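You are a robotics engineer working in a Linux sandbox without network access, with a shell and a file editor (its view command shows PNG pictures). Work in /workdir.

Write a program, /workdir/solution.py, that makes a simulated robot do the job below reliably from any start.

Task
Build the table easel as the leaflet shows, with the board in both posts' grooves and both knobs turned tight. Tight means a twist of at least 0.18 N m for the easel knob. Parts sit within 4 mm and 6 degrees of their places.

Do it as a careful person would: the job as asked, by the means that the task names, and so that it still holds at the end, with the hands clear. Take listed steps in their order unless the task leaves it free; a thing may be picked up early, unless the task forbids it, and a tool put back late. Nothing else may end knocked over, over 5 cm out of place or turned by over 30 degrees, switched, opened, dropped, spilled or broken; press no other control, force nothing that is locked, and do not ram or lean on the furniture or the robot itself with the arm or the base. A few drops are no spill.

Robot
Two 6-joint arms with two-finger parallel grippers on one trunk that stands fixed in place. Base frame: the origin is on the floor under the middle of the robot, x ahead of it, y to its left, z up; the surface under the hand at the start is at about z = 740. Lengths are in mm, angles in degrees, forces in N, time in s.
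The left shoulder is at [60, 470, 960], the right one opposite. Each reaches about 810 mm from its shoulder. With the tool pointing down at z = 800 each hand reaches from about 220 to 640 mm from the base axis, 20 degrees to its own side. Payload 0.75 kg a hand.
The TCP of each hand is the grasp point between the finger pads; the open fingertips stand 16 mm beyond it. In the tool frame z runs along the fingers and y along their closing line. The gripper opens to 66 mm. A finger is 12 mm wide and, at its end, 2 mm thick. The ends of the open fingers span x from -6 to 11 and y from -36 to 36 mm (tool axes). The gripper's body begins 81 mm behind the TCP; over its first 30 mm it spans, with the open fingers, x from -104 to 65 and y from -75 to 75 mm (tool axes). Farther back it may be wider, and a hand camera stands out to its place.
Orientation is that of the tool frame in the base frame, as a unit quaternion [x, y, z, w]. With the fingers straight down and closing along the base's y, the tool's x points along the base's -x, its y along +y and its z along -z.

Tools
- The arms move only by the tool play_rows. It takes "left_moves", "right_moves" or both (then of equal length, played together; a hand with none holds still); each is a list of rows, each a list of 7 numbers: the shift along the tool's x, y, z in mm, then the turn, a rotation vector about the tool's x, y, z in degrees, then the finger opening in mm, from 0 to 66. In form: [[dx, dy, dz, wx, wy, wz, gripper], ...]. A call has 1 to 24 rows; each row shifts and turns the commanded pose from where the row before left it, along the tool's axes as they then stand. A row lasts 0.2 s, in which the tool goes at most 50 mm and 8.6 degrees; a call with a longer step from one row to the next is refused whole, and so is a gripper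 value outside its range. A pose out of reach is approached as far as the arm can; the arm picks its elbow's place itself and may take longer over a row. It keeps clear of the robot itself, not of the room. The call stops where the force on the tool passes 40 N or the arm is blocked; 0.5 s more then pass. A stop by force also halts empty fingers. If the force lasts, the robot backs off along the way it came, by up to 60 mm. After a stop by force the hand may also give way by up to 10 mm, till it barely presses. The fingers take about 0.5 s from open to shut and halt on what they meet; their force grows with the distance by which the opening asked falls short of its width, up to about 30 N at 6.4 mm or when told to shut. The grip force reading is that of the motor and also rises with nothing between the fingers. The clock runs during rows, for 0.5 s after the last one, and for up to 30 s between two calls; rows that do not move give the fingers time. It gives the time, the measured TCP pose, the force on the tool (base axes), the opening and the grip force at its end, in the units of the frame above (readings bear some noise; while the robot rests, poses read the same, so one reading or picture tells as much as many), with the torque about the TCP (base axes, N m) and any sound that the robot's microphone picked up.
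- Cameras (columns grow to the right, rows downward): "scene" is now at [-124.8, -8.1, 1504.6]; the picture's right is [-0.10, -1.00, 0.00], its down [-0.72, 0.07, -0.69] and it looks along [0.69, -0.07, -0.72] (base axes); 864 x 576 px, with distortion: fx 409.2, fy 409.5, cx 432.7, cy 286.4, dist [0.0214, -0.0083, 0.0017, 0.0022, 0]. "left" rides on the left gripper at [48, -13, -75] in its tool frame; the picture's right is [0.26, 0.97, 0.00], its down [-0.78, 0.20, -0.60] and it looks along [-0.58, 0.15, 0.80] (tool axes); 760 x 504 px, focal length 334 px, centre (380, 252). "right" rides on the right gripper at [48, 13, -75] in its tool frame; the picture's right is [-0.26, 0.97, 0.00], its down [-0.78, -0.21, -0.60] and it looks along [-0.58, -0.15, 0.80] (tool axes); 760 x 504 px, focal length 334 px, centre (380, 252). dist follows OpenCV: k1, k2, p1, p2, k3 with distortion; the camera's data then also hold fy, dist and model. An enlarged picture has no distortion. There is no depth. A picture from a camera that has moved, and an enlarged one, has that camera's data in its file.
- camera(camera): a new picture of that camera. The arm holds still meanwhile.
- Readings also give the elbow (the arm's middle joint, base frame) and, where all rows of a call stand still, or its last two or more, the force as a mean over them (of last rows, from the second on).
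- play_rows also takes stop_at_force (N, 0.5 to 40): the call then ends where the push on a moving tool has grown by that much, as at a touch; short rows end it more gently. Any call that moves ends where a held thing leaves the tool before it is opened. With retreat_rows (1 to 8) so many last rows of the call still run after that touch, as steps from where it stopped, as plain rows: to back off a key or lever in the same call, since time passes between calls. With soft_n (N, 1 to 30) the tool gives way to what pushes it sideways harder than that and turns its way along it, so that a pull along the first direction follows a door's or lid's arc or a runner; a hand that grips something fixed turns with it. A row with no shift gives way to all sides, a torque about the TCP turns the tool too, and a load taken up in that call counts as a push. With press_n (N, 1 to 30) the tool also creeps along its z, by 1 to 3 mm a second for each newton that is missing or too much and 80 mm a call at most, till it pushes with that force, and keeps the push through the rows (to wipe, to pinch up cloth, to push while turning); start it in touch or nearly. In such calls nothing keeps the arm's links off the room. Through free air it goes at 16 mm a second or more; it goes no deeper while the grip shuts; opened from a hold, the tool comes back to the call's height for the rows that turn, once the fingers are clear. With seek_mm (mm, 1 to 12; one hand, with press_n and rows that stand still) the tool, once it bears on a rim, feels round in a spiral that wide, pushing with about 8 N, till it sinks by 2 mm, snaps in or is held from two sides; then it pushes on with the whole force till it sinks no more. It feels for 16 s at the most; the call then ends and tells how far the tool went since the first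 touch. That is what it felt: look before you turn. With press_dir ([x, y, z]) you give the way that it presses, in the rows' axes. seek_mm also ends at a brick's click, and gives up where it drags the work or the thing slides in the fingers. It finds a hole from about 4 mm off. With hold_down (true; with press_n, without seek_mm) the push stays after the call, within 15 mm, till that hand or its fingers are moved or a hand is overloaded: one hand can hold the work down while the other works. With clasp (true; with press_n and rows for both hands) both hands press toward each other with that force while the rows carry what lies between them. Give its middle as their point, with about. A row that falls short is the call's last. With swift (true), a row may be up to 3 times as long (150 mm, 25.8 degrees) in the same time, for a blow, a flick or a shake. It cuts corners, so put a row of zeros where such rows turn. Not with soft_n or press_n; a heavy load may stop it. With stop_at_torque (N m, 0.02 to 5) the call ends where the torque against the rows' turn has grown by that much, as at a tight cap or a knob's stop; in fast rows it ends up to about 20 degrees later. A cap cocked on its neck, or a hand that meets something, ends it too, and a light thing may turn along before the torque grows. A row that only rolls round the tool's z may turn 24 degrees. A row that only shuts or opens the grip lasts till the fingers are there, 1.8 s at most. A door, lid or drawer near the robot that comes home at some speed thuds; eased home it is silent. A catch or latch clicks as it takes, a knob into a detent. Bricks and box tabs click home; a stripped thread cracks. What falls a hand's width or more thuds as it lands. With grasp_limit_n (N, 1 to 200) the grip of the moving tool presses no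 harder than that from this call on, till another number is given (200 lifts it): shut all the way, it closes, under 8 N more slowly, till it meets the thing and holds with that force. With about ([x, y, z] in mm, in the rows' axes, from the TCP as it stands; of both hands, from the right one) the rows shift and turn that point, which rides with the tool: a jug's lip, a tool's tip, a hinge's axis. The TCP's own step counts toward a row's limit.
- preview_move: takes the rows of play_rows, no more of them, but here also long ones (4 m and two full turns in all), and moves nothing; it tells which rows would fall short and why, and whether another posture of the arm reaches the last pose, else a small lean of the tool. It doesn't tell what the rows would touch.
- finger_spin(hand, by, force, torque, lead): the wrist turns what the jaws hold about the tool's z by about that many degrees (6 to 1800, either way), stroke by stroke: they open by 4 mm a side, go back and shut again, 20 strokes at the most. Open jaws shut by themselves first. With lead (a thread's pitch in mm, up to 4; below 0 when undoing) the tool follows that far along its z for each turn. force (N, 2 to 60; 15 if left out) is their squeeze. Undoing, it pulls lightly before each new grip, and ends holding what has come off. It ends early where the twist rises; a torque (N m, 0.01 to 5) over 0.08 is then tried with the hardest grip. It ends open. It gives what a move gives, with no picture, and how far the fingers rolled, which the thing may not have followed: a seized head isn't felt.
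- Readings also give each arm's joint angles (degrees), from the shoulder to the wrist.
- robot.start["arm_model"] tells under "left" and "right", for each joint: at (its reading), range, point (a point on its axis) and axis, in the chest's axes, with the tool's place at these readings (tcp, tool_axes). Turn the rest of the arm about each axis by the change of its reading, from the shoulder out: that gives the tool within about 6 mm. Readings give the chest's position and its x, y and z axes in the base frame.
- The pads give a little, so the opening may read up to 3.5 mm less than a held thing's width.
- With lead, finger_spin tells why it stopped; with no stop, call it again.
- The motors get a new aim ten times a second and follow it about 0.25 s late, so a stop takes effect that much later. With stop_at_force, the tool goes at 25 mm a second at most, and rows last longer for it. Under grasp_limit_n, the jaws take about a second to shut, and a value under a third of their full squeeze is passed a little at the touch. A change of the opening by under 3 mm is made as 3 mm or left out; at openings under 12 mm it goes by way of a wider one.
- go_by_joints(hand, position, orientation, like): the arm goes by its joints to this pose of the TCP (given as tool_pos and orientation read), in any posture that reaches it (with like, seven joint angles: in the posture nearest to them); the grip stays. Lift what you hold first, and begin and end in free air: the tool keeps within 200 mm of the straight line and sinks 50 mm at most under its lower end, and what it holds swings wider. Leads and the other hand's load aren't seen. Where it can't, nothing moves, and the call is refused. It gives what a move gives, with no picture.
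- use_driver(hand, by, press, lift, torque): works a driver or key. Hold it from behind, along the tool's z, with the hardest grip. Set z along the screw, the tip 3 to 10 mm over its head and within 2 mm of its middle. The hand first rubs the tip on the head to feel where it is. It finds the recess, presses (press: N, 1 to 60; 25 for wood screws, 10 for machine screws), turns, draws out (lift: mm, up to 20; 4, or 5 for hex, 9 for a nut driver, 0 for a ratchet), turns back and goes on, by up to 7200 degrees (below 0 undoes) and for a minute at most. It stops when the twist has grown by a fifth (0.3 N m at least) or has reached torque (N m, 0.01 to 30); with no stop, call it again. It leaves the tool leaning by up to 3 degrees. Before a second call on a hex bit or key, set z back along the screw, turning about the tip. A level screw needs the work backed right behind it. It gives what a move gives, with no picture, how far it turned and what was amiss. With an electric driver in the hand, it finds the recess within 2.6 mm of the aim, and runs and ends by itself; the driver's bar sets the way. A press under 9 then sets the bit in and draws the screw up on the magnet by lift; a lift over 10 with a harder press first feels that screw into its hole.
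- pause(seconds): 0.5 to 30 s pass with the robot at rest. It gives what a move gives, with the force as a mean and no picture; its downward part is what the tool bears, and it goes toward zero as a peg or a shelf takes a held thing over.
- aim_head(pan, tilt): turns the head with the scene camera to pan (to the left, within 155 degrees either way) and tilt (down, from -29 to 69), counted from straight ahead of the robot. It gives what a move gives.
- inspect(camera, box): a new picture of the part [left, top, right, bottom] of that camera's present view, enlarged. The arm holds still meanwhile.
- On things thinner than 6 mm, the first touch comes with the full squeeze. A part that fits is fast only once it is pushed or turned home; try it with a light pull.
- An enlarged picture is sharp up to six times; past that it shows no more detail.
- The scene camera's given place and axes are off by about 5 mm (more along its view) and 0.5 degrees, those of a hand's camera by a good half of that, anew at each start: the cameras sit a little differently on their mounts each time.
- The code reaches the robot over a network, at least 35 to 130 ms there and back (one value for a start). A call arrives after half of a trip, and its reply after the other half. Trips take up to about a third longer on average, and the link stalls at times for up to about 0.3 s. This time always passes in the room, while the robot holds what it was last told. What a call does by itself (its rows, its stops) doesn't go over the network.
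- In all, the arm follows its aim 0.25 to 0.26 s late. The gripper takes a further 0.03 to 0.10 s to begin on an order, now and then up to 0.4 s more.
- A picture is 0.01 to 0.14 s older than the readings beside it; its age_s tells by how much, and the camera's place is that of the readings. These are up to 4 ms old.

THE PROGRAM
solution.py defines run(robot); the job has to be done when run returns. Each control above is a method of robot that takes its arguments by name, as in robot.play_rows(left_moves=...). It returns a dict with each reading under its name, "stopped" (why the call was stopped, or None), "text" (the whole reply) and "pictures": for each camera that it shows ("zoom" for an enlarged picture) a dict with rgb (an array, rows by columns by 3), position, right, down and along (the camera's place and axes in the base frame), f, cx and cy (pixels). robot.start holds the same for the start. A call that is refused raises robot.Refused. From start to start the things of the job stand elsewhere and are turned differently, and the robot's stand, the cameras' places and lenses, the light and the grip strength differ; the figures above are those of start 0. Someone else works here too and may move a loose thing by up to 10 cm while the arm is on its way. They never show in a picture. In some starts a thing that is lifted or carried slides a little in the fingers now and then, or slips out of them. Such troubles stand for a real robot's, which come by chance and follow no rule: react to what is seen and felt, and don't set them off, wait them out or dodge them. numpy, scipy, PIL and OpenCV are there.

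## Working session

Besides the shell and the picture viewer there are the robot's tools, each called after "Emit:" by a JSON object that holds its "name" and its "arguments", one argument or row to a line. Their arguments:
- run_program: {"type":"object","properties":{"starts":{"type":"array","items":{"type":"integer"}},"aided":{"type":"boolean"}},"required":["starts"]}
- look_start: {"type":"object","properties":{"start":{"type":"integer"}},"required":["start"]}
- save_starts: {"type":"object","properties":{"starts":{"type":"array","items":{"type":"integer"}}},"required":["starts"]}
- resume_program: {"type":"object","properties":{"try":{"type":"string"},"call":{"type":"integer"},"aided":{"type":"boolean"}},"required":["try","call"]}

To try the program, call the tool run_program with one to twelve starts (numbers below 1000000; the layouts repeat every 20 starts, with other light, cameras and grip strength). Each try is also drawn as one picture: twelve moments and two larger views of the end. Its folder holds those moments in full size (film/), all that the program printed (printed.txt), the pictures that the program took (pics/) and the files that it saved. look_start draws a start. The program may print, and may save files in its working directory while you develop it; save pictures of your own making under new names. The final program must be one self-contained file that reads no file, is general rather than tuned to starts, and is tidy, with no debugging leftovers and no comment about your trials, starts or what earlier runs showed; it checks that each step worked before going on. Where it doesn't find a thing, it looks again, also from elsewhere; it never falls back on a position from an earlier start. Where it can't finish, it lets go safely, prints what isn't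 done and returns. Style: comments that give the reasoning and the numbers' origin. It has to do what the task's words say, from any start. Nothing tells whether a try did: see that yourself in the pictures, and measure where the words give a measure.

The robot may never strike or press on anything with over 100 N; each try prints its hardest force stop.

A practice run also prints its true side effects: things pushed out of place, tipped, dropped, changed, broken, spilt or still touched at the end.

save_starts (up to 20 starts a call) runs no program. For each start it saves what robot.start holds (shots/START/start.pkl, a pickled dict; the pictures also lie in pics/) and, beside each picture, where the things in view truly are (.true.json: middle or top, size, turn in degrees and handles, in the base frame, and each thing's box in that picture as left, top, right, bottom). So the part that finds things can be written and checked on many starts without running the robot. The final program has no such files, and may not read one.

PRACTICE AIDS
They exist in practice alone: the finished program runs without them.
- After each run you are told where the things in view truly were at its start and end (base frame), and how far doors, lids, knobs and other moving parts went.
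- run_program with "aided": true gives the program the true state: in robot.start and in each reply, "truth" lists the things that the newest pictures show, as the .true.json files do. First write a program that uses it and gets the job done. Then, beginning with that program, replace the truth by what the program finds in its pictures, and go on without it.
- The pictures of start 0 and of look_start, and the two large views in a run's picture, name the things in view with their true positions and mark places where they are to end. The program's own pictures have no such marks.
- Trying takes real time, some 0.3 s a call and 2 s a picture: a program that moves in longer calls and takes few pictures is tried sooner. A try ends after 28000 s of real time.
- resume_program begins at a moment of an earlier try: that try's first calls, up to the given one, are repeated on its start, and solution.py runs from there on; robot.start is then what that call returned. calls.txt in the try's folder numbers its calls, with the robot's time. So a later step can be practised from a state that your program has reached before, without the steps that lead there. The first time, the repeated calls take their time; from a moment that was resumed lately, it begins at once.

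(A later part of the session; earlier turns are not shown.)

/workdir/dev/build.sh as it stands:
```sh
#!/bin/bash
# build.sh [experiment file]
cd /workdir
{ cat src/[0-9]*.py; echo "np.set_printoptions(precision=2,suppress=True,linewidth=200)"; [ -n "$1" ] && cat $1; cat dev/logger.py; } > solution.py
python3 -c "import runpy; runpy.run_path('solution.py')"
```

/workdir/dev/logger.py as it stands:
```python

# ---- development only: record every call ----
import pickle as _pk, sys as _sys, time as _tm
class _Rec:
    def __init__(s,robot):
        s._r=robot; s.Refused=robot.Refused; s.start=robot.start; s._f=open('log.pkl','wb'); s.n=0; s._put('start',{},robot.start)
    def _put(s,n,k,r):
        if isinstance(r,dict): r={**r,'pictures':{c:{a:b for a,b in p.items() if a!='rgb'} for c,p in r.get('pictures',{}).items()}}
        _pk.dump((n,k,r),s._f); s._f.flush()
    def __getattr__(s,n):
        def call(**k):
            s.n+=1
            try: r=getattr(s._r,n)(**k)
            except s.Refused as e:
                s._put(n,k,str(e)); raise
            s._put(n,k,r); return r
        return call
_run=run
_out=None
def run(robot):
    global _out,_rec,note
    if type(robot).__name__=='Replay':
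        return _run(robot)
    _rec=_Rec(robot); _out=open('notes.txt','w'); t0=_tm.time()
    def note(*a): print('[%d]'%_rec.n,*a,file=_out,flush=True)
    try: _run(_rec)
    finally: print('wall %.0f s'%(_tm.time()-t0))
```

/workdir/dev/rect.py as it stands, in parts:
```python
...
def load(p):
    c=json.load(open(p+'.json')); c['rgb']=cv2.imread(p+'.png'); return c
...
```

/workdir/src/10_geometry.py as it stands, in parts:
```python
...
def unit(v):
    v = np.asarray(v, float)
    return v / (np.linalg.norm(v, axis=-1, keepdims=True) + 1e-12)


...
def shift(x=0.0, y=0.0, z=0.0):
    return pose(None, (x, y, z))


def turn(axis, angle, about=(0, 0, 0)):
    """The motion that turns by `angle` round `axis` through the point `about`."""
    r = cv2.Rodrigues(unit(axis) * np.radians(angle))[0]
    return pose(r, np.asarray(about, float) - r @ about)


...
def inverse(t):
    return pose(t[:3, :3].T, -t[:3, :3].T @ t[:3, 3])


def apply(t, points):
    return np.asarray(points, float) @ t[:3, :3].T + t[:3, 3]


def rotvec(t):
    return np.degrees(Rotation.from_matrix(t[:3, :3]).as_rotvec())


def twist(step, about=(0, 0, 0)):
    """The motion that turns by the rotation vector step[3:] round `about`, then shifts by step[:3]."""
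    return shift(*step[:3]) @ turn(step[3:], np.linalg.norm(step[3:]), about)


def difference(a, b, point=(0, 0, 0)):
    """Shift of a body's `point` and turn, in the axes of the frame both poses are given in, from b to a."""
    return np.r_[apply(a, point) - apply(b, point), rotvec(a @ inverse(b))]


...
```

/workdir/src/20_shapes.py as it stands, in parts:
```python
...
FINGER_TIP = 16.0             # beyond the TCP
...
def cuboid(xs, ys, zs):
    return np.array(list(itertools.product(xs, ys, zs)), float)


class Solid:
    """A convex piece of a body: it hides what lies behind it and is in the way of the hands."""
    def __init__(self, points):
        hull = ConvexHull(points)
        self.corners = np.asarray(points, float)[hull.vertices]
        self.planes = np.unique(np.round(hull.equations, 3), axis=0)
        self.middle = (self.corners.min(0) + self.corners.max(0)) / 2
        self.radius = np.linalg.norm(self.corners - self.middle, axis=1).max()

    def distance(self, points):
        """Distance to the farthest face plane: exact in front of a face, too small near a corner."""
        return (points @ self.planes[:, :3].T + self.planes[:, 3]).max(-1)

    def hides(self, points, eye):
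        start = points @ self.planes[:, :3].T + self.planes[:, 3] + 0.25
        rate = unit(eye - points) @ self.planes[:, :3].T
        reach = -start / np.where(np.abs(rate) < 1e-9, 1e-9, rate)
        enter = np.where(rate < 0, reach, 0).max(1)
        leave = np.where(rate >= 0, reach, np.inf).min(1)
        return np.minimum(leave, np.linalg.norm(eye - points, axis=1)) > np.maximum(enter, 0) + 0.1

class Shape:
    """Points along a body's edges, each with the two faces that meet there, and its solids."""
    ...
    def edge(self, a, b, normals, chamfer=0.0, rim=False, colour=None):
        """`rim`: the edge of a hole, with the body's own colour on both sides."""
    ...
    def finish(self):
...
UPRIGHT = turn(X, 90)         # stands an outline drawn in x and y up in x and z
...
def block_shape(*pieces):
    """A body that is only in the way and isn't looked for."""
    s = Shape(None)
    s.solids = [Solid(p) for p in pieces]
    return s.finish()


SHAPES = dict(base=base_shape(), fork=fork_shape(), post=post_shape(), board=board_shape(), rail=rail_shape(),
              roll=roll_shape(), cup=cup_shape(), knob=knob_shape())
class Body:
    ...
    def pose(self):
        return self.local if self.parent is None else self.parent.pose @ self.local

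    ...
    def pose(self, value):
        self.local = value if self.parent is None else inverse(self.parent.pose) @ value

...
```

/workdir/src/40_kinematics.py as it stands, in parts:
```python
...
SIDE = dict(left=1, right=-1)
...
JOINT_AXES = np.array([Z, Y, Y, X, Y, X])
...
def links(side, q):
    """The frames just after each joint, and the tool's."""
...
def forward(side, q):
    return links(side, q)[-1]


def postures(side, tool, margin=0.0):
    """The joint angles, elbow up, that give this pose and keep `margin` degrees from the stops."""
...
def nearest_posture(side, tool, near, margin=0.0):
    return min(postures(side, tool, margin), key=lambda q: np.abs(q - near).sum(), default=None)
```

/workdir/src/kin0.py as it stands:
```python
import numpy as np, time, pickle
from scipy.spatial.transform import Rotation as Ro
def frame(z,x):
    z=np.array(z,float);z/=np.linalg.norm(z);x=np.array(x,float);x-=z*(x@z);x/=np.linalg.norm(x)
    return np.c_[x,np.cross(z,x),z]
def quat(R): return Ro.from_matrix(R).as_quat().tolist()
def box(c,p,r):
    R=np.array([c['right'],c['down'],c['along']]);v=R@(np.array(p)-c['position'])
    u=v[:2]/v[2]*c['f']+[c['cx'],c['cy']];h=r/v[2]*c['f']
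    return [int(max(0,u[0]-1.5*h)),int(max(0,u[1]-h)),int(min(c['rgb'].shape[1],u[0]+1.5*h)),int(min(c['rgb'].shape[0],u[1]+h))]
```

View /workdir/start0/pics/000_scene.png

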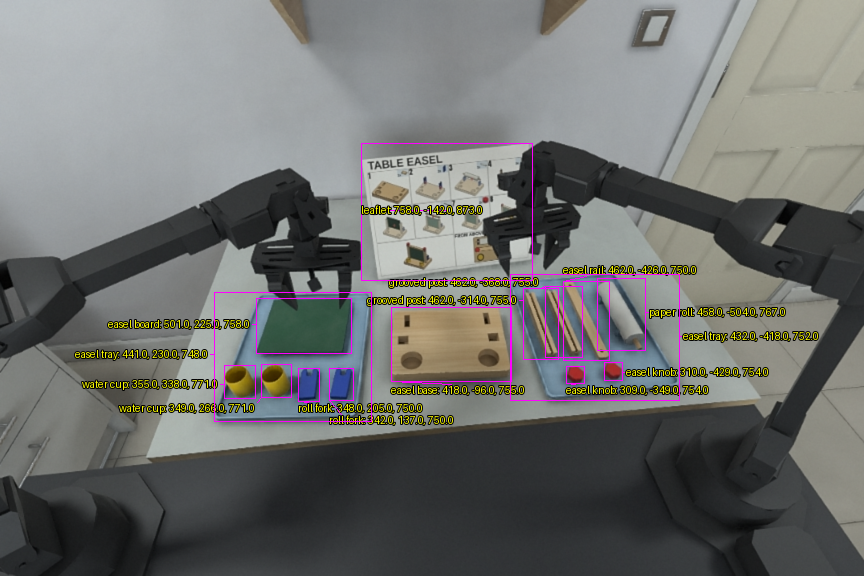

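View /workdir/dev/all0.png

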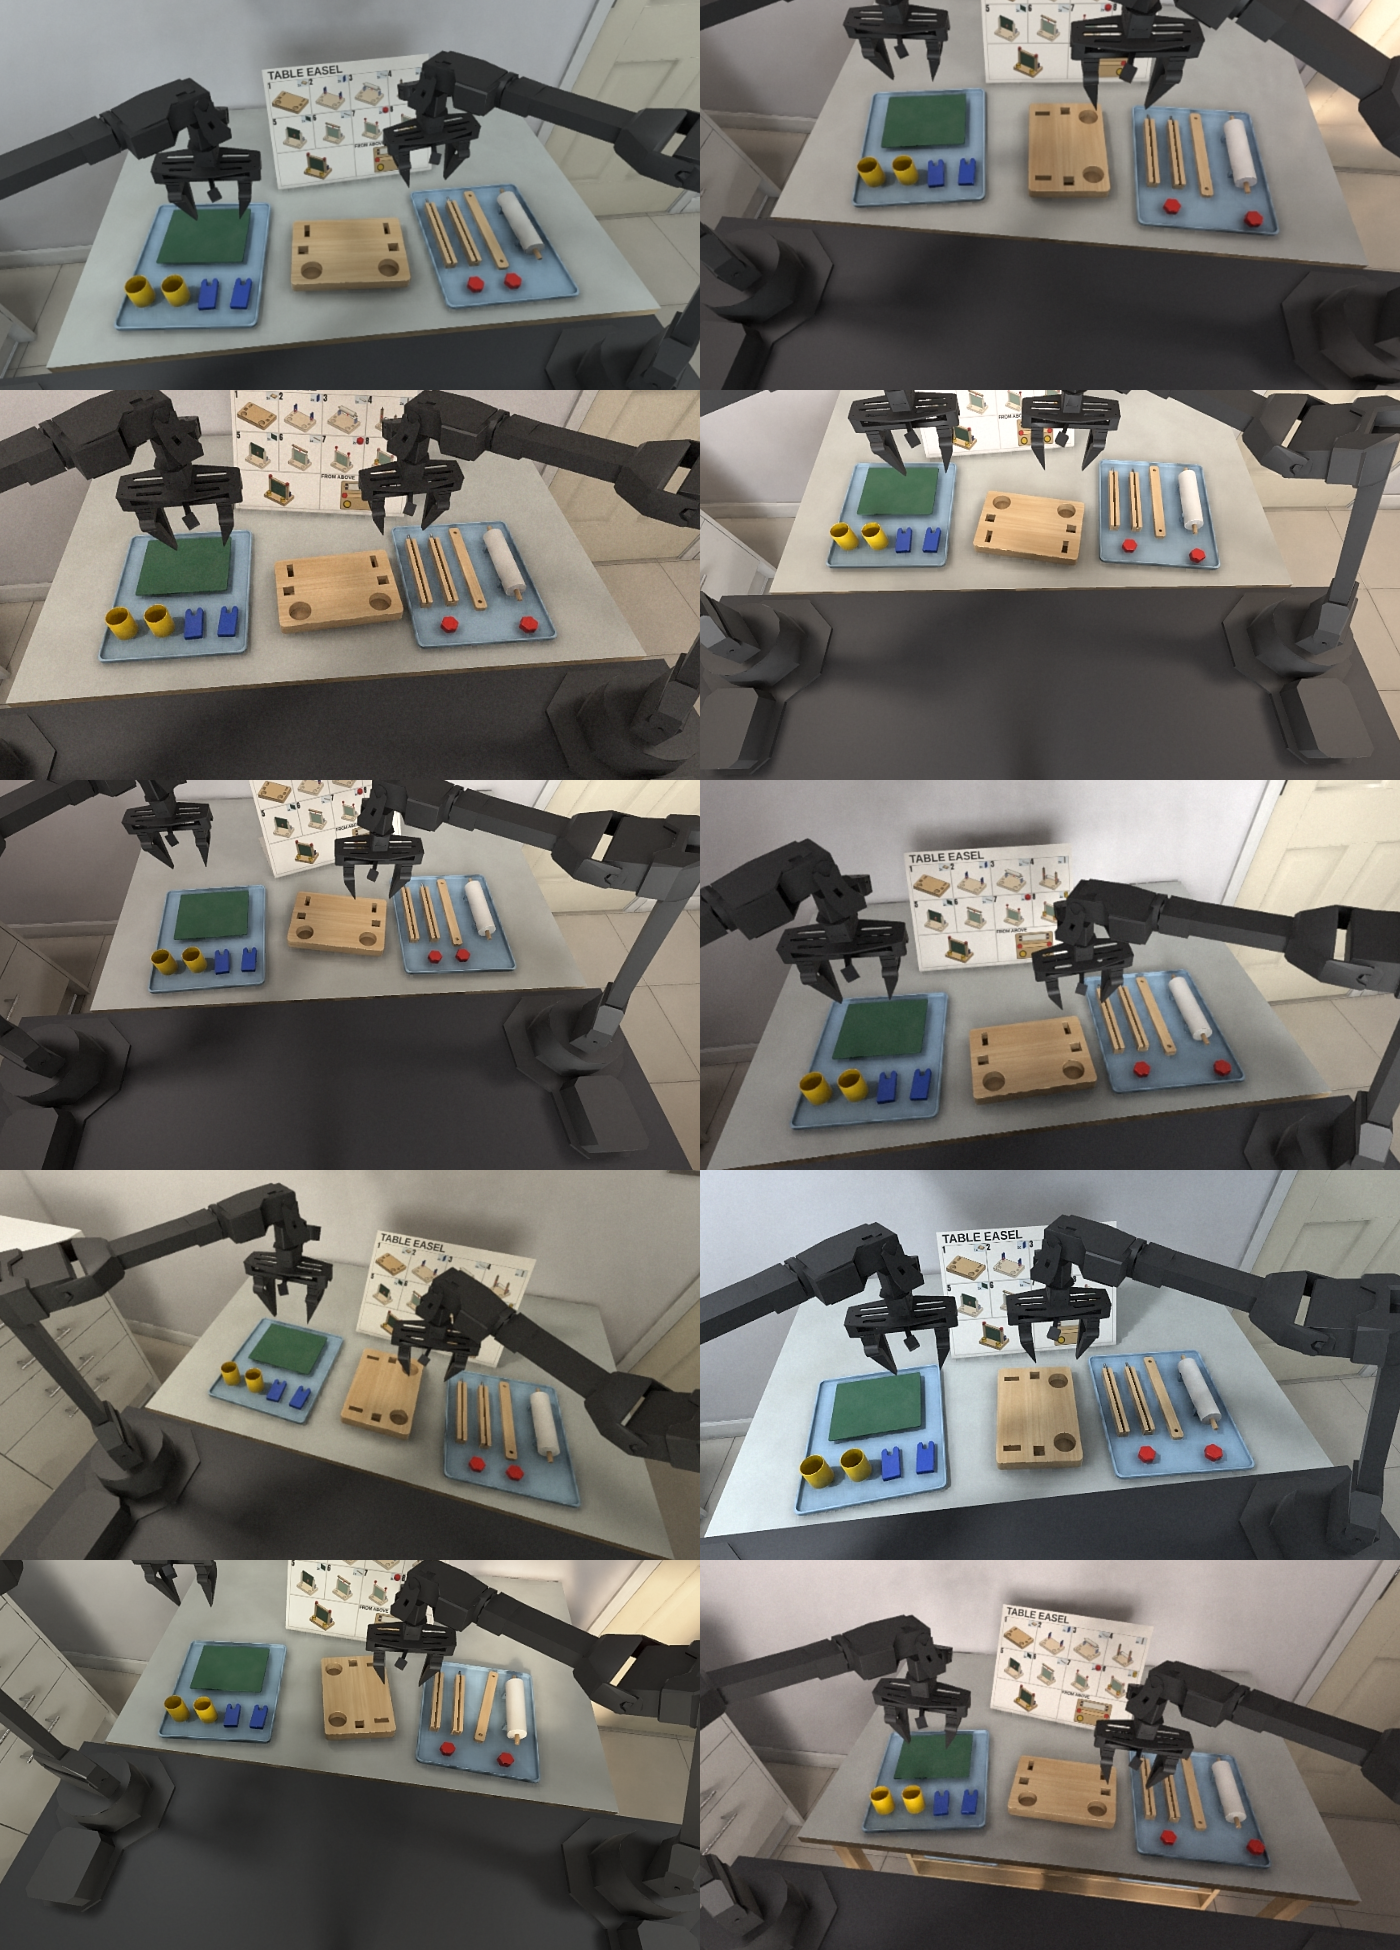

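```bash
cd /workdir; cat dev/draw.py dev/e1.py dev/e2.py dev/t2.py dev/mont.py; cat shots/0/pics/000_scene.true.json | python3 -c "
import json,sys
d=json.load(sys.stdin)
print(d.keys())
for t in d['things']: print(t)
"; ls runs/009_start0 runs/003_start0/pics
```

```text
def draw(fit,view,k=1):
    im=np.clip(view.rgb[:,:,::-1],0,255).astype('u1').copy()
    if k!=1: im=cv2.resize(im,None,fx=k,fy=k,interpolation=cv2.INTER_CUBIC)
    for t in fit.traces:
        if t.view is not view: continue
        px=(view.project(apply(t.body.pose,t.points))[0]+0.5)*k-0.5
        hit=((np.abs(t.misses())<2.2*t.noise()[:,None])&(t.strengths>0.1)).any(1)
        for p,h in zip(px,hit): cv2.circle(im,(int(p[0]*16),int(p[1]*16)),16,(0,255,0) if h else (255,0,255),-1,cv2.LINE_AA,4)
    return im
def run(robot):
    rng=np.random.default_rng(1)
    def go(h,T,q):
        s=-SIDE[h]; like=[q[0]*s,q[1],0,q[2],q[3]*s,q[4],q[5]*s]
        return robot.go_by_joints(hand=h,position=T[:3,3].tolist(),orientation=Rotation.from_matrix(T[:3,:3]).as_quat().tolist(),like=[float(v) for v in like])
    def park(h):
        T=frame(-Z,-X,(250,520*SIDE[h],1050)); go(h,T,postures(SIDE[h],T)[0])
    base=[t for t in robot.start['truth'] if t['name']=='easel base'][0]['centre']
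    park('left');park('right'); robot.aim_head(pan=0,tilt=52)
    p=robot.camera(camera='scene')['pictures']['scene']; v=View(p,Body('h'),stated_pose(p))
    for dy in(0,330,-320):
        u=v.project(np.array(base)+[0,dy,0])[0]; w=75*p['f']/400*(1.25 if dy else 1)
        robot.inspect(camera='scene',box=[int(u[0]-w),int(u[1]-w/1.5),int(u[0]+w),int(u[1]+w/1.5)])
    for h in('left','right'):
        n=0; side=SIDE[h]
        while n<36:
            P=np.array([rng.uniform(300,520),base[1]+side*rng.uniform(-100,350),rng.uniform(880,1020)])
            T=shift(*P)@turn(Z,rng.uniform(-180,180))@turn(Y,rng.uniform(0,60))@turn(Z,rng.uniform(-180,180))@frame(-Z,-X)
            Q=postures(side,T,8)
            if not Q or Q[0][2]<25 or abs(Q[0][3])>110 or Q[0][4]<15 or Q[0][4]>118: continue
            al=T[:3,:3]@[-0.58,0.15*side,0.8]
            if al[2]>-0.6: continue
            c=apply(T,[48,0,-75]); hit=c+al*(750-c[2])/al[2]
            if abs(hit[0]-base[0])>100 or not -60<(hit[1]-base[1])*side<330: continue
            if apply(T,[-114,0,-120])[0]>620: continue
            try: go(h,T,Q[0])
            except robot.Refused as e: note(e); continue
            robot.camera(camera=h); n+=1
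        park(h)
def run(robot):
    D=[]
    def rd(r,h):
        s=-SIDE[h]; q=np.array(r[h+'_joint angles'])[[0,1,3,4,5,6]]*[s,1,1,s,1,s]
        T=pose(Rotation.from_quat(r[h+'_orientation']).as_matrix(),r[h+'_tool_pos'])
        return q,T
    T={h:frame([0,-SIDE[h]*(h=='left'),-1],[-1,0,0],(380,200*SIDE[h],900)) for h in SIDE}; q0={}
    for h in SIDE:
        robot.go_by_joints(hand=h,position=T[h][:3,3].tolist(),orientation=Rotation.from_matrix(T[h][:3,:3]).as_quat().tolist()); q0[h]=postures(SIDE[h],T[h])[0]
    tri=lambda x:np.abs((x-0.25)%1*4-2)-1
    for k in range(110):
        mv={};qs={}
        for h in SIDE:
            qs[h]=q0[h]+tri(k/np.array([37,52,44,31,28,40]))*[.8,1.8,1.2,.9,.9,1]
            N=forward(SIDE[h],qs[h]); d=inverse(T[h])@N; mv[h+'_moves']=[[*d[:3,3].tolist(),*rotvec(d).tolist(),66]]; T[h]=N
        r=robot.play_rows(**mv)
        for h in SIDE: D.append((h,k,qs[h],*rd(r,h),r[h+'_wrist_force'],r[h+'_moment'],r['time_s'],r['stopped']))
    _pk.dump(D,open('fr.pkl','wb'))
    def show(tag,r): note(tag,r['time_s'],r['right_tool_pos'],r['right_wrist_force'],r['stopped'],[l for l in r['text'].split('\n') if not l.startswith(('left','right_','chest','head','time','right j'))])
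    robot.go_by_joints(hand='right',position=[418,-120,830],orientation=[0,1,0,0])
    show('close',robot.play_rows(right_moves=[[0,0,0,0,0,0,0]]))
    show('touch',robot.play_rows(right_moves=[[0,0,3,0,0,0,0]]*20,stop_at_force=8))
    show('zero',robot.play_rows(right_moves=[[0,0,0,0,0,0,0]]*2))
    for i in range(4): show('+2',robot.play_rows(right_moves=[[0,0,2,0,0,0,0]]))
    show('up30',robot.play_rows(right_moves=[[0,0,-10,0,0,0,0]]*3))
    show('press',robot.play_rows(right_moves=[[0,0,0,0,0,0,0]]*15,press_n=8))
    show('zero',robot.play_rows(right_moves=[[0,0,0,0,0,0,0]]*2))
    show('up30',robot.play_rows(right_moves=[[0,0,-10,0,0,0,0]]*3))
exec(open('/workdir/dev/lib.py').read())
def tool(r,h): return pose(Rotation.from_quat(r[h+'_orientation']).as_matrix(),r[h+'_tool_pos'])
out={}
for st in (0,2,9):
    d=f'runs/007_start{st}'; B=truth_bodies(st); head=Body('head'); s0=pickle.load(open(f'shots/{st}/start.pkl','rb'))
    V=[View(p,head,stated_pose(p)) for p in (callpic(d,k) for k in (6,7,8))]
    S=[b for b in B if b.name not in('knob',)]
    f=Fit(V,S,[Freedom(head,5,0.5,V[0].pose[:3,3])]+[Freedom(b,(1,1,0),(0,0,1) ,b.shape.middle) for b in S])
    print(st,f.freedoms[0].moved())
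    D=[];ims=[]
    for fn in sorted(glob.glob(d+'/pics/*t.png'))[2:]:
            k=int(fn.split('/')[-1][:3]); h=fn.split('_')[-1][:-4]
            M=inverse(tool(s0,h))@stated_pose(s0['pictures'][h])
            p=callpic(d,k); cam=Body('cam',None,stated_pose(p)); v=View(p,cam); T=stated_pose(p)@inverse(M)
            best=None
            for tr in range(6):
                cam.local=stated_pose(p)
                if tr: cam.local=twist(np.r_[0,0,0,np.random.randn(3)*2.5],cam.local[:3,3])@cam.local
                f=Fit([v],S,[Freedom(cam,6,3)],spreads=(1,0.7,0.5,0.35,0.25,0.15,0.1,0.05,0))
                sup=sum(f.support(b)[1] for b in S); tot=sum(t.lengths.sum() for t in f.traces)
                if best is None or sup/tot>best[0]: best=(sup/tot,cam.local,f.doubt(cam),draw(f,v))
                if sup/tot>0.5: break
            D.append(dict(h=h,k=k,q=postures(SIDE[h],T)[0],tool=T,M=M,stated=stated_pose(p),true=best[1],sup=best[0],doubt=best[2],tr=tr))
            ims.append(best[3])
    out[st]=D
    print(np.percentile([x['sup'] for x in D],[0,10,50,90]),np.bincount([x['tr'] for x in D]))
    if st==0: mont(ims[::12],3,'dev/a.png',0.7)
pickle.dump(out,open('dev/cal.pkl','wb'))
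for x in out[0][::6]: print(x['h'],x['q'].round(),difference(x['true'],x['stated']),x['doubt'][[0,3]])
import sys,cv2,glob,numpy as np
def mont(ims,cols,out,scale=1):
    h=max(i.shape[0] for i in ims);w=max(i.shape[1] for i in ims)
    ims=[cv2.copyMakeBorder(i,0,h-i.shape[0],0,w-i.shape[1],0) for i in ims]
    while len(ims)%cols: ims.append(np.zeros_like(ims[0]))
    m=np.vstack([np.hstack(ims[i:i+cols]) for i in range(0,len(ims),cols)])
    if scale!=1: m=cv2.resize(m,None,fx=scale,fy=scale,interpolation=cv2.INTER_AREA)
    cv2.imwrite(out,m)
if __name__=='__main__':
    cols=int(sys.argv[1]);scale=float(sys.argv[2]);ims=[]
    for f in sys.argv[3:]:
        i=cv2.imread(f); cv2.putText(i,f.split('/')[-1][:-4],(5,22),0,0.8,(0,255,255),2); ims.append(i)
    mont(ims,cols,'/workdir/dev/a.png',scale)
dict_keys(['time_s', 'things'])
{'name': 'easel base', 'centre': [418.0, -96.0, 755.0], 'size': [250.0, 172.0, 30.0], 'yaw': -93.0, 'tilt': 0, 'foot_top_z': [740.0, 770.0], 'box': [391, 307, 511, 381]}
{'name': 'roll fork', 'centre': [348.0, 205.0, 750.0], 'size': [34.0, 68.0, 12.0], 'yaw': -91.0, 'tilt': 0, 'foot_top_z': [744.0, 756.0], 'box': [298, 368, 319, 401]}
{'name': 'grooved post', 'centre': [462.0, -314.0, 755.0], 'size': [22.0, 22.0, 202.0], 'yaw': -51.0, 'tilt': 90, 'foot_top_z': [744.0, 766.0], 'box': [523, 288, 558, 359]}
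{'name': 'water cup', 'centre': [355.0, 338.0, 771.0], 'size': [44.0, 44.0, 54.0], 'yaw': -95.0, 'tilt': 0, 'foot_top_z': [744.0, 798.0], 'box': [224, 365, 255, 398]}
{'name': 'roll fork', 'centre': [342.0, 137.0, 750.0], 'size': [34.0, 68.0, 12.0], 'yaw': -98.0, 'tilt': 0, 'foot_top_z': [744.0, 756.0], 'box': [329, 368, 353, 400]}
{'name': 'grooved post', 'centre': [462.0, -368.0, 755.0], 'size': [22.0, 22.0, 202.0], 'yaw': -51.0, 'tilt': 90, 'foot_top_z': [744.0, 766.0], 'box': [545, 286, 582, 357]}
{'name': 'water cup', 'centre': [349.0, 266.0, 771.0], 'size': [44.0, 44.0, 54.0], 'yaw': -95.0, 'tilt': 0, 'foot_top_z': [744.0, 798.0], 'box': [261, 364, 291, 397]}
{'name': 'easel board', 'centre': [501.0, 225.0, 758.0], 'size': [189.0, 156.0, 4.0], 'yaw': -95.0, 'tilt': 0, 'foot_top_z': [756.0, 760.0], 'box': [256, 298, 351, 353]}
{'name': 'easel rail', 'centre': [462.0, -426.0, 750.0], 'size': [232.0, 24.0, 12.0], 'yaw': 1.0, 'tilt': 0, 'foot_top_z': [744.0, 756.0], 'box': [563, 281, 609, 360]}
{'name': 'paper roll', 'centre': [458.0, -504.0, 767.0], 'size': [212.0, 42.0, 42.0], 'yaw': 1.0, 'tilt': 0, 'foot_top_z': [746.0, 788.0], 'box': [597, 278, 645, 350]}
{'name': 'easel knob', 'centre': [309.0, -349.0, 754.0], 'size': [33.0, 33.0, 21.0], 'yaw': 91.0, 'tilt': 0, 'foot_top_z': [744.0, 765.0], 'box': [566, 366, 584, 383]}
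{'name': 'easel knob', 'centre': [310.0, -429.0, 754.0], 'size': [33.0, 33.0, 21.0], 'yaw': 91.0, 'tilt': 0, 'foot_top_z': [744.0, 765.0], 'box': [604, 362, 622, 380]}
{'name': 'easel tray', 'centre': [441.0, 230.0, 748.0], 'size': [280.0, 330.0, 16.0], 'yaw': -95.0, 'tilt': 0, 'foot_top_z': [740.0, 756.0], 'box': [214, 292, 371, 421]}
{'name': 'easel tray', 'centre': [432.0, -418.0, 752.0], 'size': [280.0, 330.0, 25.0], 'yaw': -89.0, 'tilt': 0, 'foot_top_z': [740.0, 765.0], 'box': [510, 274, 679, 400]}
{'name': 'leaflet', 'centre': [758.0, -142.0, 873.0], 'size': [420.0, 193.0, 265.0], 'yaw': -85.0, 'tilt': 0, 'foot_top_z': [740.0, 1005.0], 'box': [361, 143, 532, 280]}
runs/003_start0/pics:
000_left.json
000_left.png
000_right.json
000_right.png
000_scene.json
000_scene.png
002_scene.json
002_scene.png
003_zoom.json
003_zoom.png
004_zoom.json
004_zoom.png
005_zoom.json
005_zoom.png
006_zoom.json
006_zoom.png
007_zoom.json
007_zoom.png
008_zoom.json
008_zoom.png
009_zoom.json
009_zoom.png
010_zoom.json
010_zoom.png

runs/009_start0:
calls.txt
film
film.png
fr.pkl
log.pkl
notes.txt
pics
printed.txt
solution.py
```

```bash
cd /workdir; cat > dev/lay.py <<'E'
exec(open('/workdir/dev/lib.py').read())
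for i in range(20):
    T=json.load(open(f'shots/{i}/pics/000_scene.true.json'))['things']
    g=lambda n:[t for t in T if t['name'].endswith(n)]
    b=g('base')[0]; tr=sorted(g('tray'),key=lambda t:-t['centre'][1]); l=g('leaflet')[0]
    c=lambda t:apply(shift(*t['centre'])@turn(Z,t['yaw']),cuboid(*[(-s/2,s/2) for s in t['size']]))
    L,R=c(tr[0]),c(tr[1]); lf=c(l)
    print(i,'base',b['centre'][:2],b['yaw'],'trays x %d..%d %d..%d'%(L[:,0].min(),L[:,0].max(),R[:,0].min(),R[:,0].max()),'gap %d..%d'%(R[:,1].max(),L[:,1].min()),'yaw',tr[0]['yaw'],tr[1]['yaw'],'leaf x>%d y %d..%d'%(lf[:,0].min(),lf[:,1].min(),lf[:,1].max()),len(T))
E
python3 dev/lay.py; cat dev/t5.py dev/t6.py; python3 -c "import matplotlib; print(matplotlib.__version__)"; cat runs/009_start0/notes.txt
```

```text
0 base [418.0, -96.0] -93.0 trays x 264..617 264..599 gap -275..76 yaw -95.0 -89.0 leaf x>643 y -359..75 15
exec(open('/workdir/dev/lib.py').read())
DD=pickle.load(open(glob.glob(rundir()+'/**/fr.pkl',recursive=True)[0],'rb'))
im=np.full((6*150,1780,3),255,'u1')
for n,h in enumerate(SIDE):
  D=[d for d in DD if d[0]==h]
  Q=np.array([np.r_[(q:=nearest_posture(SIDE[d[0]],d[4],d[3]))[:3],(q[3:]+d[3][3:])/2] for d in D]);C=np.array([d[2] for d in D])
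  for j in range(6):
    y0=j*150+75; s=[60,30,45,60,60,60][j]
    for A,col in((C,(200,0,0)),(Q,(0,0,255))):
        m=C[:,j].mean() if A is C else Q[:,j].mean()
        for i in range(len(D)): cv2.circle(im,(n*890+i*8+5,int(y0-s*(A[i,j]-m))),2,col,-1)
  print(Q.mean(0),(C-Q).mean(0))
cv2.imwrite('dev/a.png',im)
exec(open('/workdir/dev/lib.py').read())
src=open('dev/t3.py').read(); exec(src[src.index('def grav'):src.index('FM=')])
D=pickle.load(open(rundir(8)+'/fr.pkl','rb')); D=D[:22]+D[44:]; n8=len(D)
D+=sorted(pickle.load(open(rundir(9)+'/fr.pkl','rb')),key=lambda d:d[0])
Q=np.array([np.r_[(q:=nearest_posture(SIDE[d[0]],d[4],d[3]))[:3],(q[3:]+d[3][3:])/2] for d in D]);C=np.array([d[2] for d in D])
TAU=[];G=[]
for d,q in zip(D,Q):
    F=links(SIDE[d[0]],q); p=F[-1][:3,3]
    TAU.append([(F[j][:3,:3]@JOINT_AXES[j])@(np.cross((p-F[j][:3,3])/1000,d[5])+d[6]) for j in range(6)]); G.append(grav(SIDE[d[0]],q))
TAU=np.array(TAU);G=np.array(G);off=C-Q; dq=np.r_[np.zeros((1,6)),np.diff(Q,axis=0)]
for j in range(6):
    A=np.c_[off[:,j],G[:,j]] if j else off[:,:1]
    c=np.linalg.lstsq(A,TAU[:,j],rcond=None)[0]; B=np.c_[TAU[:,j],G[:,j]]; c2=np.linalg.lstsq(B,off[:,j],rcond=1e-6)[0]
    m=(np.abs(dq[:,j])>0.2)&(np.arange(len(D))<n8); s=np.sign(dq[:,j]); E=np.c_[G[:,j],s,s*np.abs(G[:,j])][m]; c3=np.linalg.lstsq(E,off[m,j],rcond=1e-6)[0]
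    print(j,'K Nm/rad',-c[0]*57.3,-57.3/c2[0],'res',np.std(TAU[:,j]-A@c).round(3),'tau sd',TAU[:,j].std().round(2),'G',G[:,j].min().round(2),G[:,j].max().round(2),'sag/G',c2[1].round(3),'| sag,db,db/G',c3.round(3),np.std(off[m,j]-E@c3).round(2))
[114] close 93.5 [413.8, -125.5, 820.6] [-8.0, -9.0, 1.7] None []
[115] touch 97.2 [417.1, -121.6, 788.1] [-2.6, -2.8, 0.9] stopped in row 15 (right hand): the force on the tool changed by as much as was asked; the commanded pose now lies on the row's line, as far along as the tool got ["stopped in row 15 (right hand): the force on the tool changed by as much as was asked; the commanded pose now lies on the row's line, as far along as the tool got"]
[116] zero 98.1 [417.1, -121.6, 788.1] [-2.5, -2.6, -0.6] None []
[117] +2 98.9 [417.2, -121.5, 788.1] [-2.1, -1.9, 1.5] None []
[118] +2 99.7 [417.6, -121.1, 788.0] [0.4, -0.4, 3.4] None []
[119] +2 100.5 [417.7, -121.0, 788.0] [-3.9, -3.0, 5.2] None []
[120] +2 101.3 [417.9, -120.7, 788.0] [-4.6, -4.5, 6.5] None []
[121] up30 102.5 [414.1, -125.2, 799.9] [-0.4, -0.6, -6.0] None []
[122] press 106.1 [420.0, -118.9, 788.1] [0.2, -0.2, 12.0] None []
[123] zero 107.1 [420.0, -118.9, 788.1] [0.7, 0.1, 11.5] None []
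[124] up30 108.3 [414.3, -124.4, 795.9] [0.4, 0.1, -5.5] None []Traceback (most recent call last):
  File "/workdir/dev/lay.py", line 5, in <module>
    b=g('base')[0]; tr=sorted(g('tray'),key=lambda t:-t['centre'][1]); l=g('leaflet')[0]
                                                                         ~~~~~~~~~~~~^^^
IndexError: list index out of range
Traceback (most recent call last):
  File "<string>", line 1, in <module>
    import matplotlib; print(matplotlib.__version__)
    ^^^^^^^^^^^^^^^^^
ModuleNotFoundError: No module named 'matplotlib'
```

```bash
cd /workdir; sed -i "s/l=g('leaflet')\[0\]/l=(g('leaflet')+[b])[0]/" dev/lay.py; python3 dev/lay.py; python3 dev/t5.py; python3 dev/t6.py
```

```text
0 base [418.0, -96.0] -93.0 trays x 264..617 264..599 gap -275..76 yaw -95.0 -89.0 leaf x>643 y -359..75 15
1 base [453.0, -17.0] 5.0 trays x 262..631 274..605 gap -169..147 yaw -81.0 -90.0 leaf x>320 y -113..79 14
2 base [425.0, -73.0] -86.0 trays x 292..623 274..605 gap -219..111 yaw -90.0 -90.0 leaf x>642 y -290..154 15
3 base [393.0, -9.0] 80.0 trays x 287..618 267..624 gap -170..191 yaw -90.0 -96.0 leaf x>286 y -147..129 14
4 base [447.0, -62.0] -100.0 trays x 263..602 278..613 gap -218..130 yaw -88.0 -91.0 leaf x>340 y -200..76 14
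5 base [379.0, -62.0] -88.0 trays x 271..616 271..606 gap -218..116 yaw -93.0 -91.0 leaf x>288 y -189..65 14
6 base [456.0, 53.0] -1.0 trays x 294..639 262..607 gap -102..208 yaw -93.0 -87.0 leaf x>638 y -247..185 15
7 base [405.0, -83.0] -4.0 trays x 235..588 229..568 gap -218..107 yaw -85.0 -92.0 leaf x>606 y -314..106 15
8 base [453.0, 44.0] -168.0 trays x 257..610 270..615 gap -117..234 yaw -85.0 -93.0 leaf x>653 y -148..284 15
9 base [476.0, -2.0] -93.0 trays x 303..672 324..655 gap -169..170 yaw -81.0 -90.0 leaf x>383 y -131..127 14
10 base [502.0, -8.0] 13.0 trays x 320..673 327..658 gap -176..157 yaw -85.0 -90.0 leaf x>360 y -119..103 14
11 base [437.0, -60.0] -89.0 trays x 265..614 274..605 gap -219..90 yaw -94.0 -90.0 leaf x>348 y -186..66 14
12 base [473.0, 50.0] -87.0 trays x 334..683 324..655 gap -119..237 yaw -86.0 -90.0 leaf x>380 y -79..179 14
13 base [445.0, -27.0] 9.0 trays x 260..617 257..602 gap -220..113 yaw -84.0 -93.0 leaf x>308 y -131..77 14
14 base [465.0, -54.0] -81.0 trays x 264..617 271..606 gap -215..125 yaw -95.0 -89.0 leaf x>360 y -190..82 14
15 base [413.0, -6.0] -83.0 trays x 258..607 274..605 gap -169..169 yaw -94.0 -90.0 leaf x>312 y -140..128 14
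[-21.85  13.01 120.28 -61.51  48.08  21.73] [-0.06 -0.91 -0.51 -0.19  0.05 -0.12]
[40.18 18.61 98.31  0.05 64.71 40.17] [-0.02 -0.99 -0.49  0.01  0.    0.03]
0 K Nm/rad 27.044665866468996 419.76967114420296 res 0.482 tau sd 0.5 G 0.0 0.0 sag/G 0.0 | sag,db,db/G [0.   0.22 0.  ] 0.16
1 K Nm/rad 78.39767805508191 159.85608468788604 res 0.814 tau sd 1.14 G 4.69 8.68 sag/G -0.14 | sag,db,db/G [-0.16  0.29  0.05] 0.25
2 K Nm/rad 183.94637636396658 368.52131224199513 res 1.238 tau sd 1.75 G 2.76 3.85 sag/G -0.152 | sag,db,db/G [-0.15  0.52 -0.05] 0.32
3 K Nm/rad 16.48499357216782 275.7104683189939 res 0.275 tau sd 0.29 G -0.24 0.36 sag/G -0.631 | sag,db,db/G [-0.88  0.16 -0.25] 0.27
4 K Nm/rad 37.89911503715566 2185.3218700103007 res 1.089 tau sd 1.1 G -0.51 0.25 sag/G -0.437 | sag,db,db/G [-0.46  0.07  0.24] 0.21
5 K Nm/rad 8.331126275107357 25.416037777943124 res 0.072 tau sd 0.09 G -0.07 0.07 sag/G 1.068 | sag,db,db/G [-0.99  0.25 -2.73] 0.35Traceback (most recent call last):
  File "/workdir/dev/lay.py", line 7, in <module>
    L,R=c(tr[0]),c(tr[1]); lf=c(l)
                   ~~^^^
IndexError: list index out of range
```

View /workdir/dev/a.png

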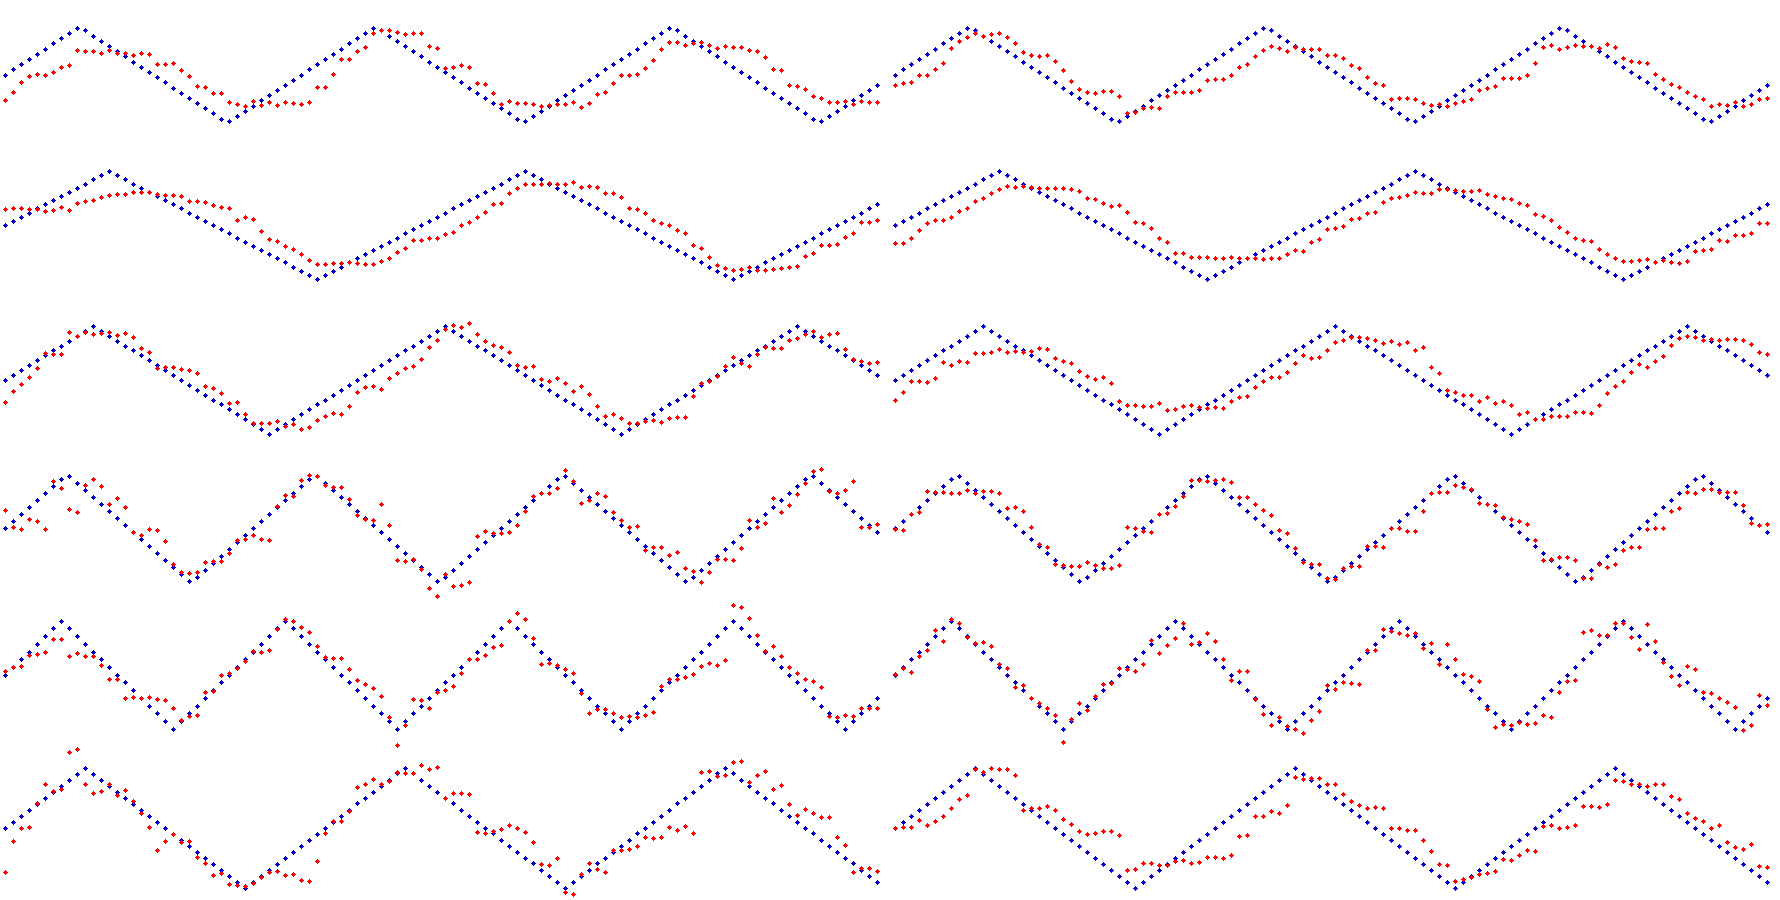

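```bash
cd /workdir; rm -f src/kin0.py
python3 - <<'E'
s=open('src/20_shapes.py').read()
s=s.replace('''        self.radius = np.linalg.norm(self.corners - self.middle, axis=1).max()
        return self


UPRIGHT''','''        self.radius = np.linalg.norm(self.corners - self.middle, axis=1).max()
        self.skin = np.vstack([s.skin() for s in self.solids])
        return self


UPRIGHT''')
s=s.replace('''        self.middle = (self.corners.min(0) + self.corners.max(0)) / 2
        self.radius = np.linalg.norm(self.corners - self.middle, axis=1).max()

    def distance(self, points):''','''        self.middle = (self.corners.min(0) + self.corners.max(0)) / 2
        self.radius = np.linalg.norm(self.corners - self.middle, axis=1).max()

    def skin(self, spacing=9.0):
        """Points along the edges: two convex solids that meet have an edge of one inside the other."""
        on_face = np.abs(self.corners @ self.planes[:, :3].T + self.planes[:, 3]) < 0.2
        points = [self.corners]
        for i, j in zip(*np.nonzero(np.triu(on_face.astype(int) @ on_face.T >= 2, 1))):
            count = int(np.linalg.norm(self.corners[i] - self.corners[j]) / spacing)
            points.append(np.linspace(self.corners[i], self.corners[j], count + 2)[1:-1])
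        points = np.vstack(points)
        return points[np.unique(np.round(points / (spacing / 2)), axis=0, return_index=True)[1]]

    def distance(self, points):''')
s=s.replace('''SHAPES = dict(''','''def finger_shape(side):
    """In the tool's axes, from the inner face at the tip. The faces part toward the root."""
    def section(xs, ys, z):
        return np.array([(xs[0], ys[0], z), (xs[0], ys[1], z), (xs[1], ys[1], z), (xs[1], ys[0], z)]) * (1, side, 1)

    tip, neck = section((-1.5, 8.5), (0, 1.8), FINGER_TIP), section((-11.7, 14.7), (2.7, 14.5), -14)
    knee, root = section((-30, 28), (8, 28), -45), section((-22, 22), (8, 28), -79)
    s = Shape("black")
    normals = [unit(np.cross(tip[(k + 1) % 4] - tip[k], neck[k] - tip[k])) for k in range(4)]
    normals = [n * np.sign(n @ (tip[k] - np.r_[tip, neck].mean(0))) for k, n in enumerate(normals)]
    for k in range(4):
        s.edge(tip[k], tip[(k + 1) % 4], [normals[k], Z])
        s.edge(tip[k], neck[k], [normals[k], normals[k - 1]])
    s.solids = [Solid(np.r_[tip, neck]), Solid(np.r_[neck, knee, root])]
    s.finish().sharp[:] = False       # black on black shows no crease
    return s


def palm_shape(side):
    """The fingers' slide, their motor, a bracket, the camera and the wrist, in the tool's axes."""
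    return block_shape(cuboid((-38, 33), (-75, 75), (-104, -79)), cuboid((-38, 15), (-22, 22), (-140, -104)),
                       cuboid((-114, -37), (-24, 24), (-144, -102)),
                       cuboid((41, 66), (-13 * side - 14, -13 * side + 14), (-98, -76)),
                       cuboid((-30, 30), (-30, 30), (-215, -140)))


SHAPES = dict(''')
open('src/20_shapes.py','w').write(s)
E
cat > src/50_arm.py <<'E'

# ---------------------------------------------------------------------------
# An arm: where it truly is, and how to bring it somewhere in spite of sag and friction.
# ---------------------------------------------------------------------------

def reading_pose(reply, hand):
    return pose(Rotation.from_quat(reply[hand + "_orientation"]).as_matrix(), reply[hand + "_tool_pos"])


class Arm:
    # Link masses (kg) at their centres, for arms of this build: (joint before the link, mass, centre).
    MASSES = ((1, 0.8, (30, 0, 200)), (2, 0.32, (110, 0, 0)), (3, 0.4, (270, 0, 0)), (4, 0.12, (30, 0, 0)),
              (5, 0.65, (110, 0, 15)))
    SOFTNESS = np.array([0, 0.15, 0.15, 0.7, 0.45, 0])       # degrees of sag for each N m of weight
    FRICTION = np.array([0.22, 0.62, 0.38, 0.16, 0.1, 0.3])  # degrees by which a moving joint trails its aim

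    def __init__(self, robot, hand):
        self.robot, self.hand, self.side = robot, hand, SIDE[hand]
        self.mirror = np.array([-self.side, 1, 1, -self.side, 1, -self.side])
        self.grip = 66.0
        self.trails = np.array([-self.FRICTION, self.FRICTION])    # going down and up; learnt on the way
        self.read(robot.start)
        self.aim = None

    def read(self, reply):
        coarse = np.array(reply[self.hand + "_joint angles"])[[0, 1, 3, 4, 5, 6]] * self.mirror
        self.reading = reading_pose(reply, self.hand)
        # The TCP's place is read more finely than the joints, so the first three are reckoned from it.
        fine = nearest_posture(self.side, self.reading, coarse)
        self.q = coarse if fine is None or np.abs(fine - coarse).max() > 0.3 else (fine + coarse) / 2
        self.opening = reply[self.hand + "_grip_width"]
        self.reply = reply

    def sag(self, q):
        frames = links(self.side, q)
        torque = np.zeros(6)
        for j, (f, axis) in enumerate(zip(frames, JOINT_AXES)):
            for k, mass, centre in self.MASSES:
                if k >= j:
                    torque[j] += np.cross(apply(frames[k], centre) - f[:3, 3], -9.81e-3 * mass * Z) @ f[:3, :3] @ axis
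        return self.SOFTNESS * torque

    def jump(self, aim):
        tool = forward(self.side, aim)
        self.read(self.robot.go_by_joints(hand=self.hand, position=tool[:3, 3].tolist(),
                                          orientation=Rotation.from_matrix(tool[:3, :3]).as_quat().tolist(),
                                          like=np.insert(aim * self.mirror, 2, 0).tolist()))
        self.aim = tool

    def rows(self, aims):
        rows = []
        for aim in aims:
            tool = forward(self.side, aim)
            step = inverse(self.aim) @ tool
            rows.append([*step[:3, 3].tolist(), *rotvec(step).tolist(), float(self.grip)])
            self.aim = tool
        return rows
E
cat > dev/e3.py <<'E'
def run(robot):
    rng=np.random.default_rng(0); D=[]
    for h,T in (('right',frame(-Z,-X,(400,-150,900))),('left',frame([0,-1,-1],-Z,(400,50,850))),):
        a=Arm(robot,h); q0=nearest_posture(a.side,T,[0,0,90,0,60,0]); a.jump(q0-a.sag(q0))
        for mode in ('rows','rows_norelax','joints','rows4'):
            for k in range(10):
                goal=twist(np.r_[rng.normal(0,3,3),rng.normal(0,.5,3)],T[:3,3])@T; qg=nearest_posture(a.side,goal,q0)
                for it in range(3):
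                    before=a.q.copy(); way=np.clip((qg-before)/0.03,-1,1); c=qg-a.sag(qg); push=c+way*a.FRICTION
                    if mode=='joints': a.jump(push)
                    else:
                        aims={'rows':[push,push,push,c],'rows_norelax':[push,push],'rows4':[push]*6+[c]}[mode]
                        a.read(robot.play_rows(**{h+'_moves':a.rows(aims)}))
                    D.append((h,mode,k,it,before,qg,a.q.copy(),difference(a.reading,goal),a.reply['time_s']))
                a.read(robot.pause(seconds=2)); D.append((h,mode,k,3,before,qg,a.q.copy(),difference(a.reading,goal),a.reply['time_s']))
        T=frame(-Z,-X,(250,520*a.side,1050)); a.jump(postures(a.side,T)[0])
    _pk.dump(D,open('fr.pkl','wb'))
E
dev/build.sh dev/e3.py
```

```text
(no output)
```

Emit:
{"name": "run_program", "arguments": {
  "starts": [0]
}}

```text
start 0: the program ran to its end; ended at 526 s after 324 calls; force stops 0; side effects: none; picture: runs/010_start0/film.png
truly, at the start (base frame, mm): easel base middle [418.0, -96.0, 755.0], turned -93.0 degrees; roll fork middle [348.0, 205.0, 750.0], turned -91.0 degrees; grooved post middle [462.0, -314.0, 755.0], turned -51.0 degrees; water cup middle [355.0, 338.0, 771.0], turned -95.0 degrees; roll fork middle [342.0, 137.0, 750.0], turned -98.0 degrees; grooved post middle [462.0, -368.0, 755.0], turned -51.0 degrees; water cup middle [349.0, 266.0, 771.0], turned -95.0 degrees; easel board middle [501.0, 225.0, 758.0], turned -95.0 degrees; easel rail middle [462.0, -426.0, 750.0], turned 1.0 degrees; paper roll middle [458.0, -504.0, 767.0], turned 1.0 degrees; easel knob middle [309.0, -349.0, 754.0], turned 91.0 degrees; easel knob middle [310.0, -429.0, 754.0], turned 91.0 degrees; easel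 tray middle [441.0, 230.0, 748.0], turned -95.0 degrees; easel tray middle [432.0, -418.0, 752.0], turned -89.0 degrees; leaflet middle [758.0, -142.0, 873.0], turned -85.0 degrees
truly, at the end (base frame, mm): easel base middle [418.0, -96.0, 755.0], turned -93.0 degrees; roll fork middle [348.0, 205.0, 750.0], turned -91.0 degrees; grooved post middle [462.0, -314.0, 755.0], turned -51.0 degrees; water cup middle [355.0, 338.0, 771.0], turned -95.0 degrees; roll fork middle [342.0, 137.0, 750.0], turned -98.0 degrees; grooved post middle [462.0, -368.0, 755.0], turned -51.0 degrees; water cup middle [349.0, 266.0, 771.0], turned -95.0 degrees; easel board middle [501.0, 225.0, 758.0], turned -95.0 degrees; easel rail middle [462.0, -426.0, 750.0], turned 1.0 degrees; paper roll middle [458.0, -504.0, 767.0], turned 1.0 degrees; easel knob middle [309.0, -349.0, 754.0], turned 91.0 degrees; easel knob middle [310.0, -429.0, 754.0], turned 91.0 degrees; easel tray middle [432.0, -418.0, 752.0], turned -89.0 degrees
wall 303 s
```

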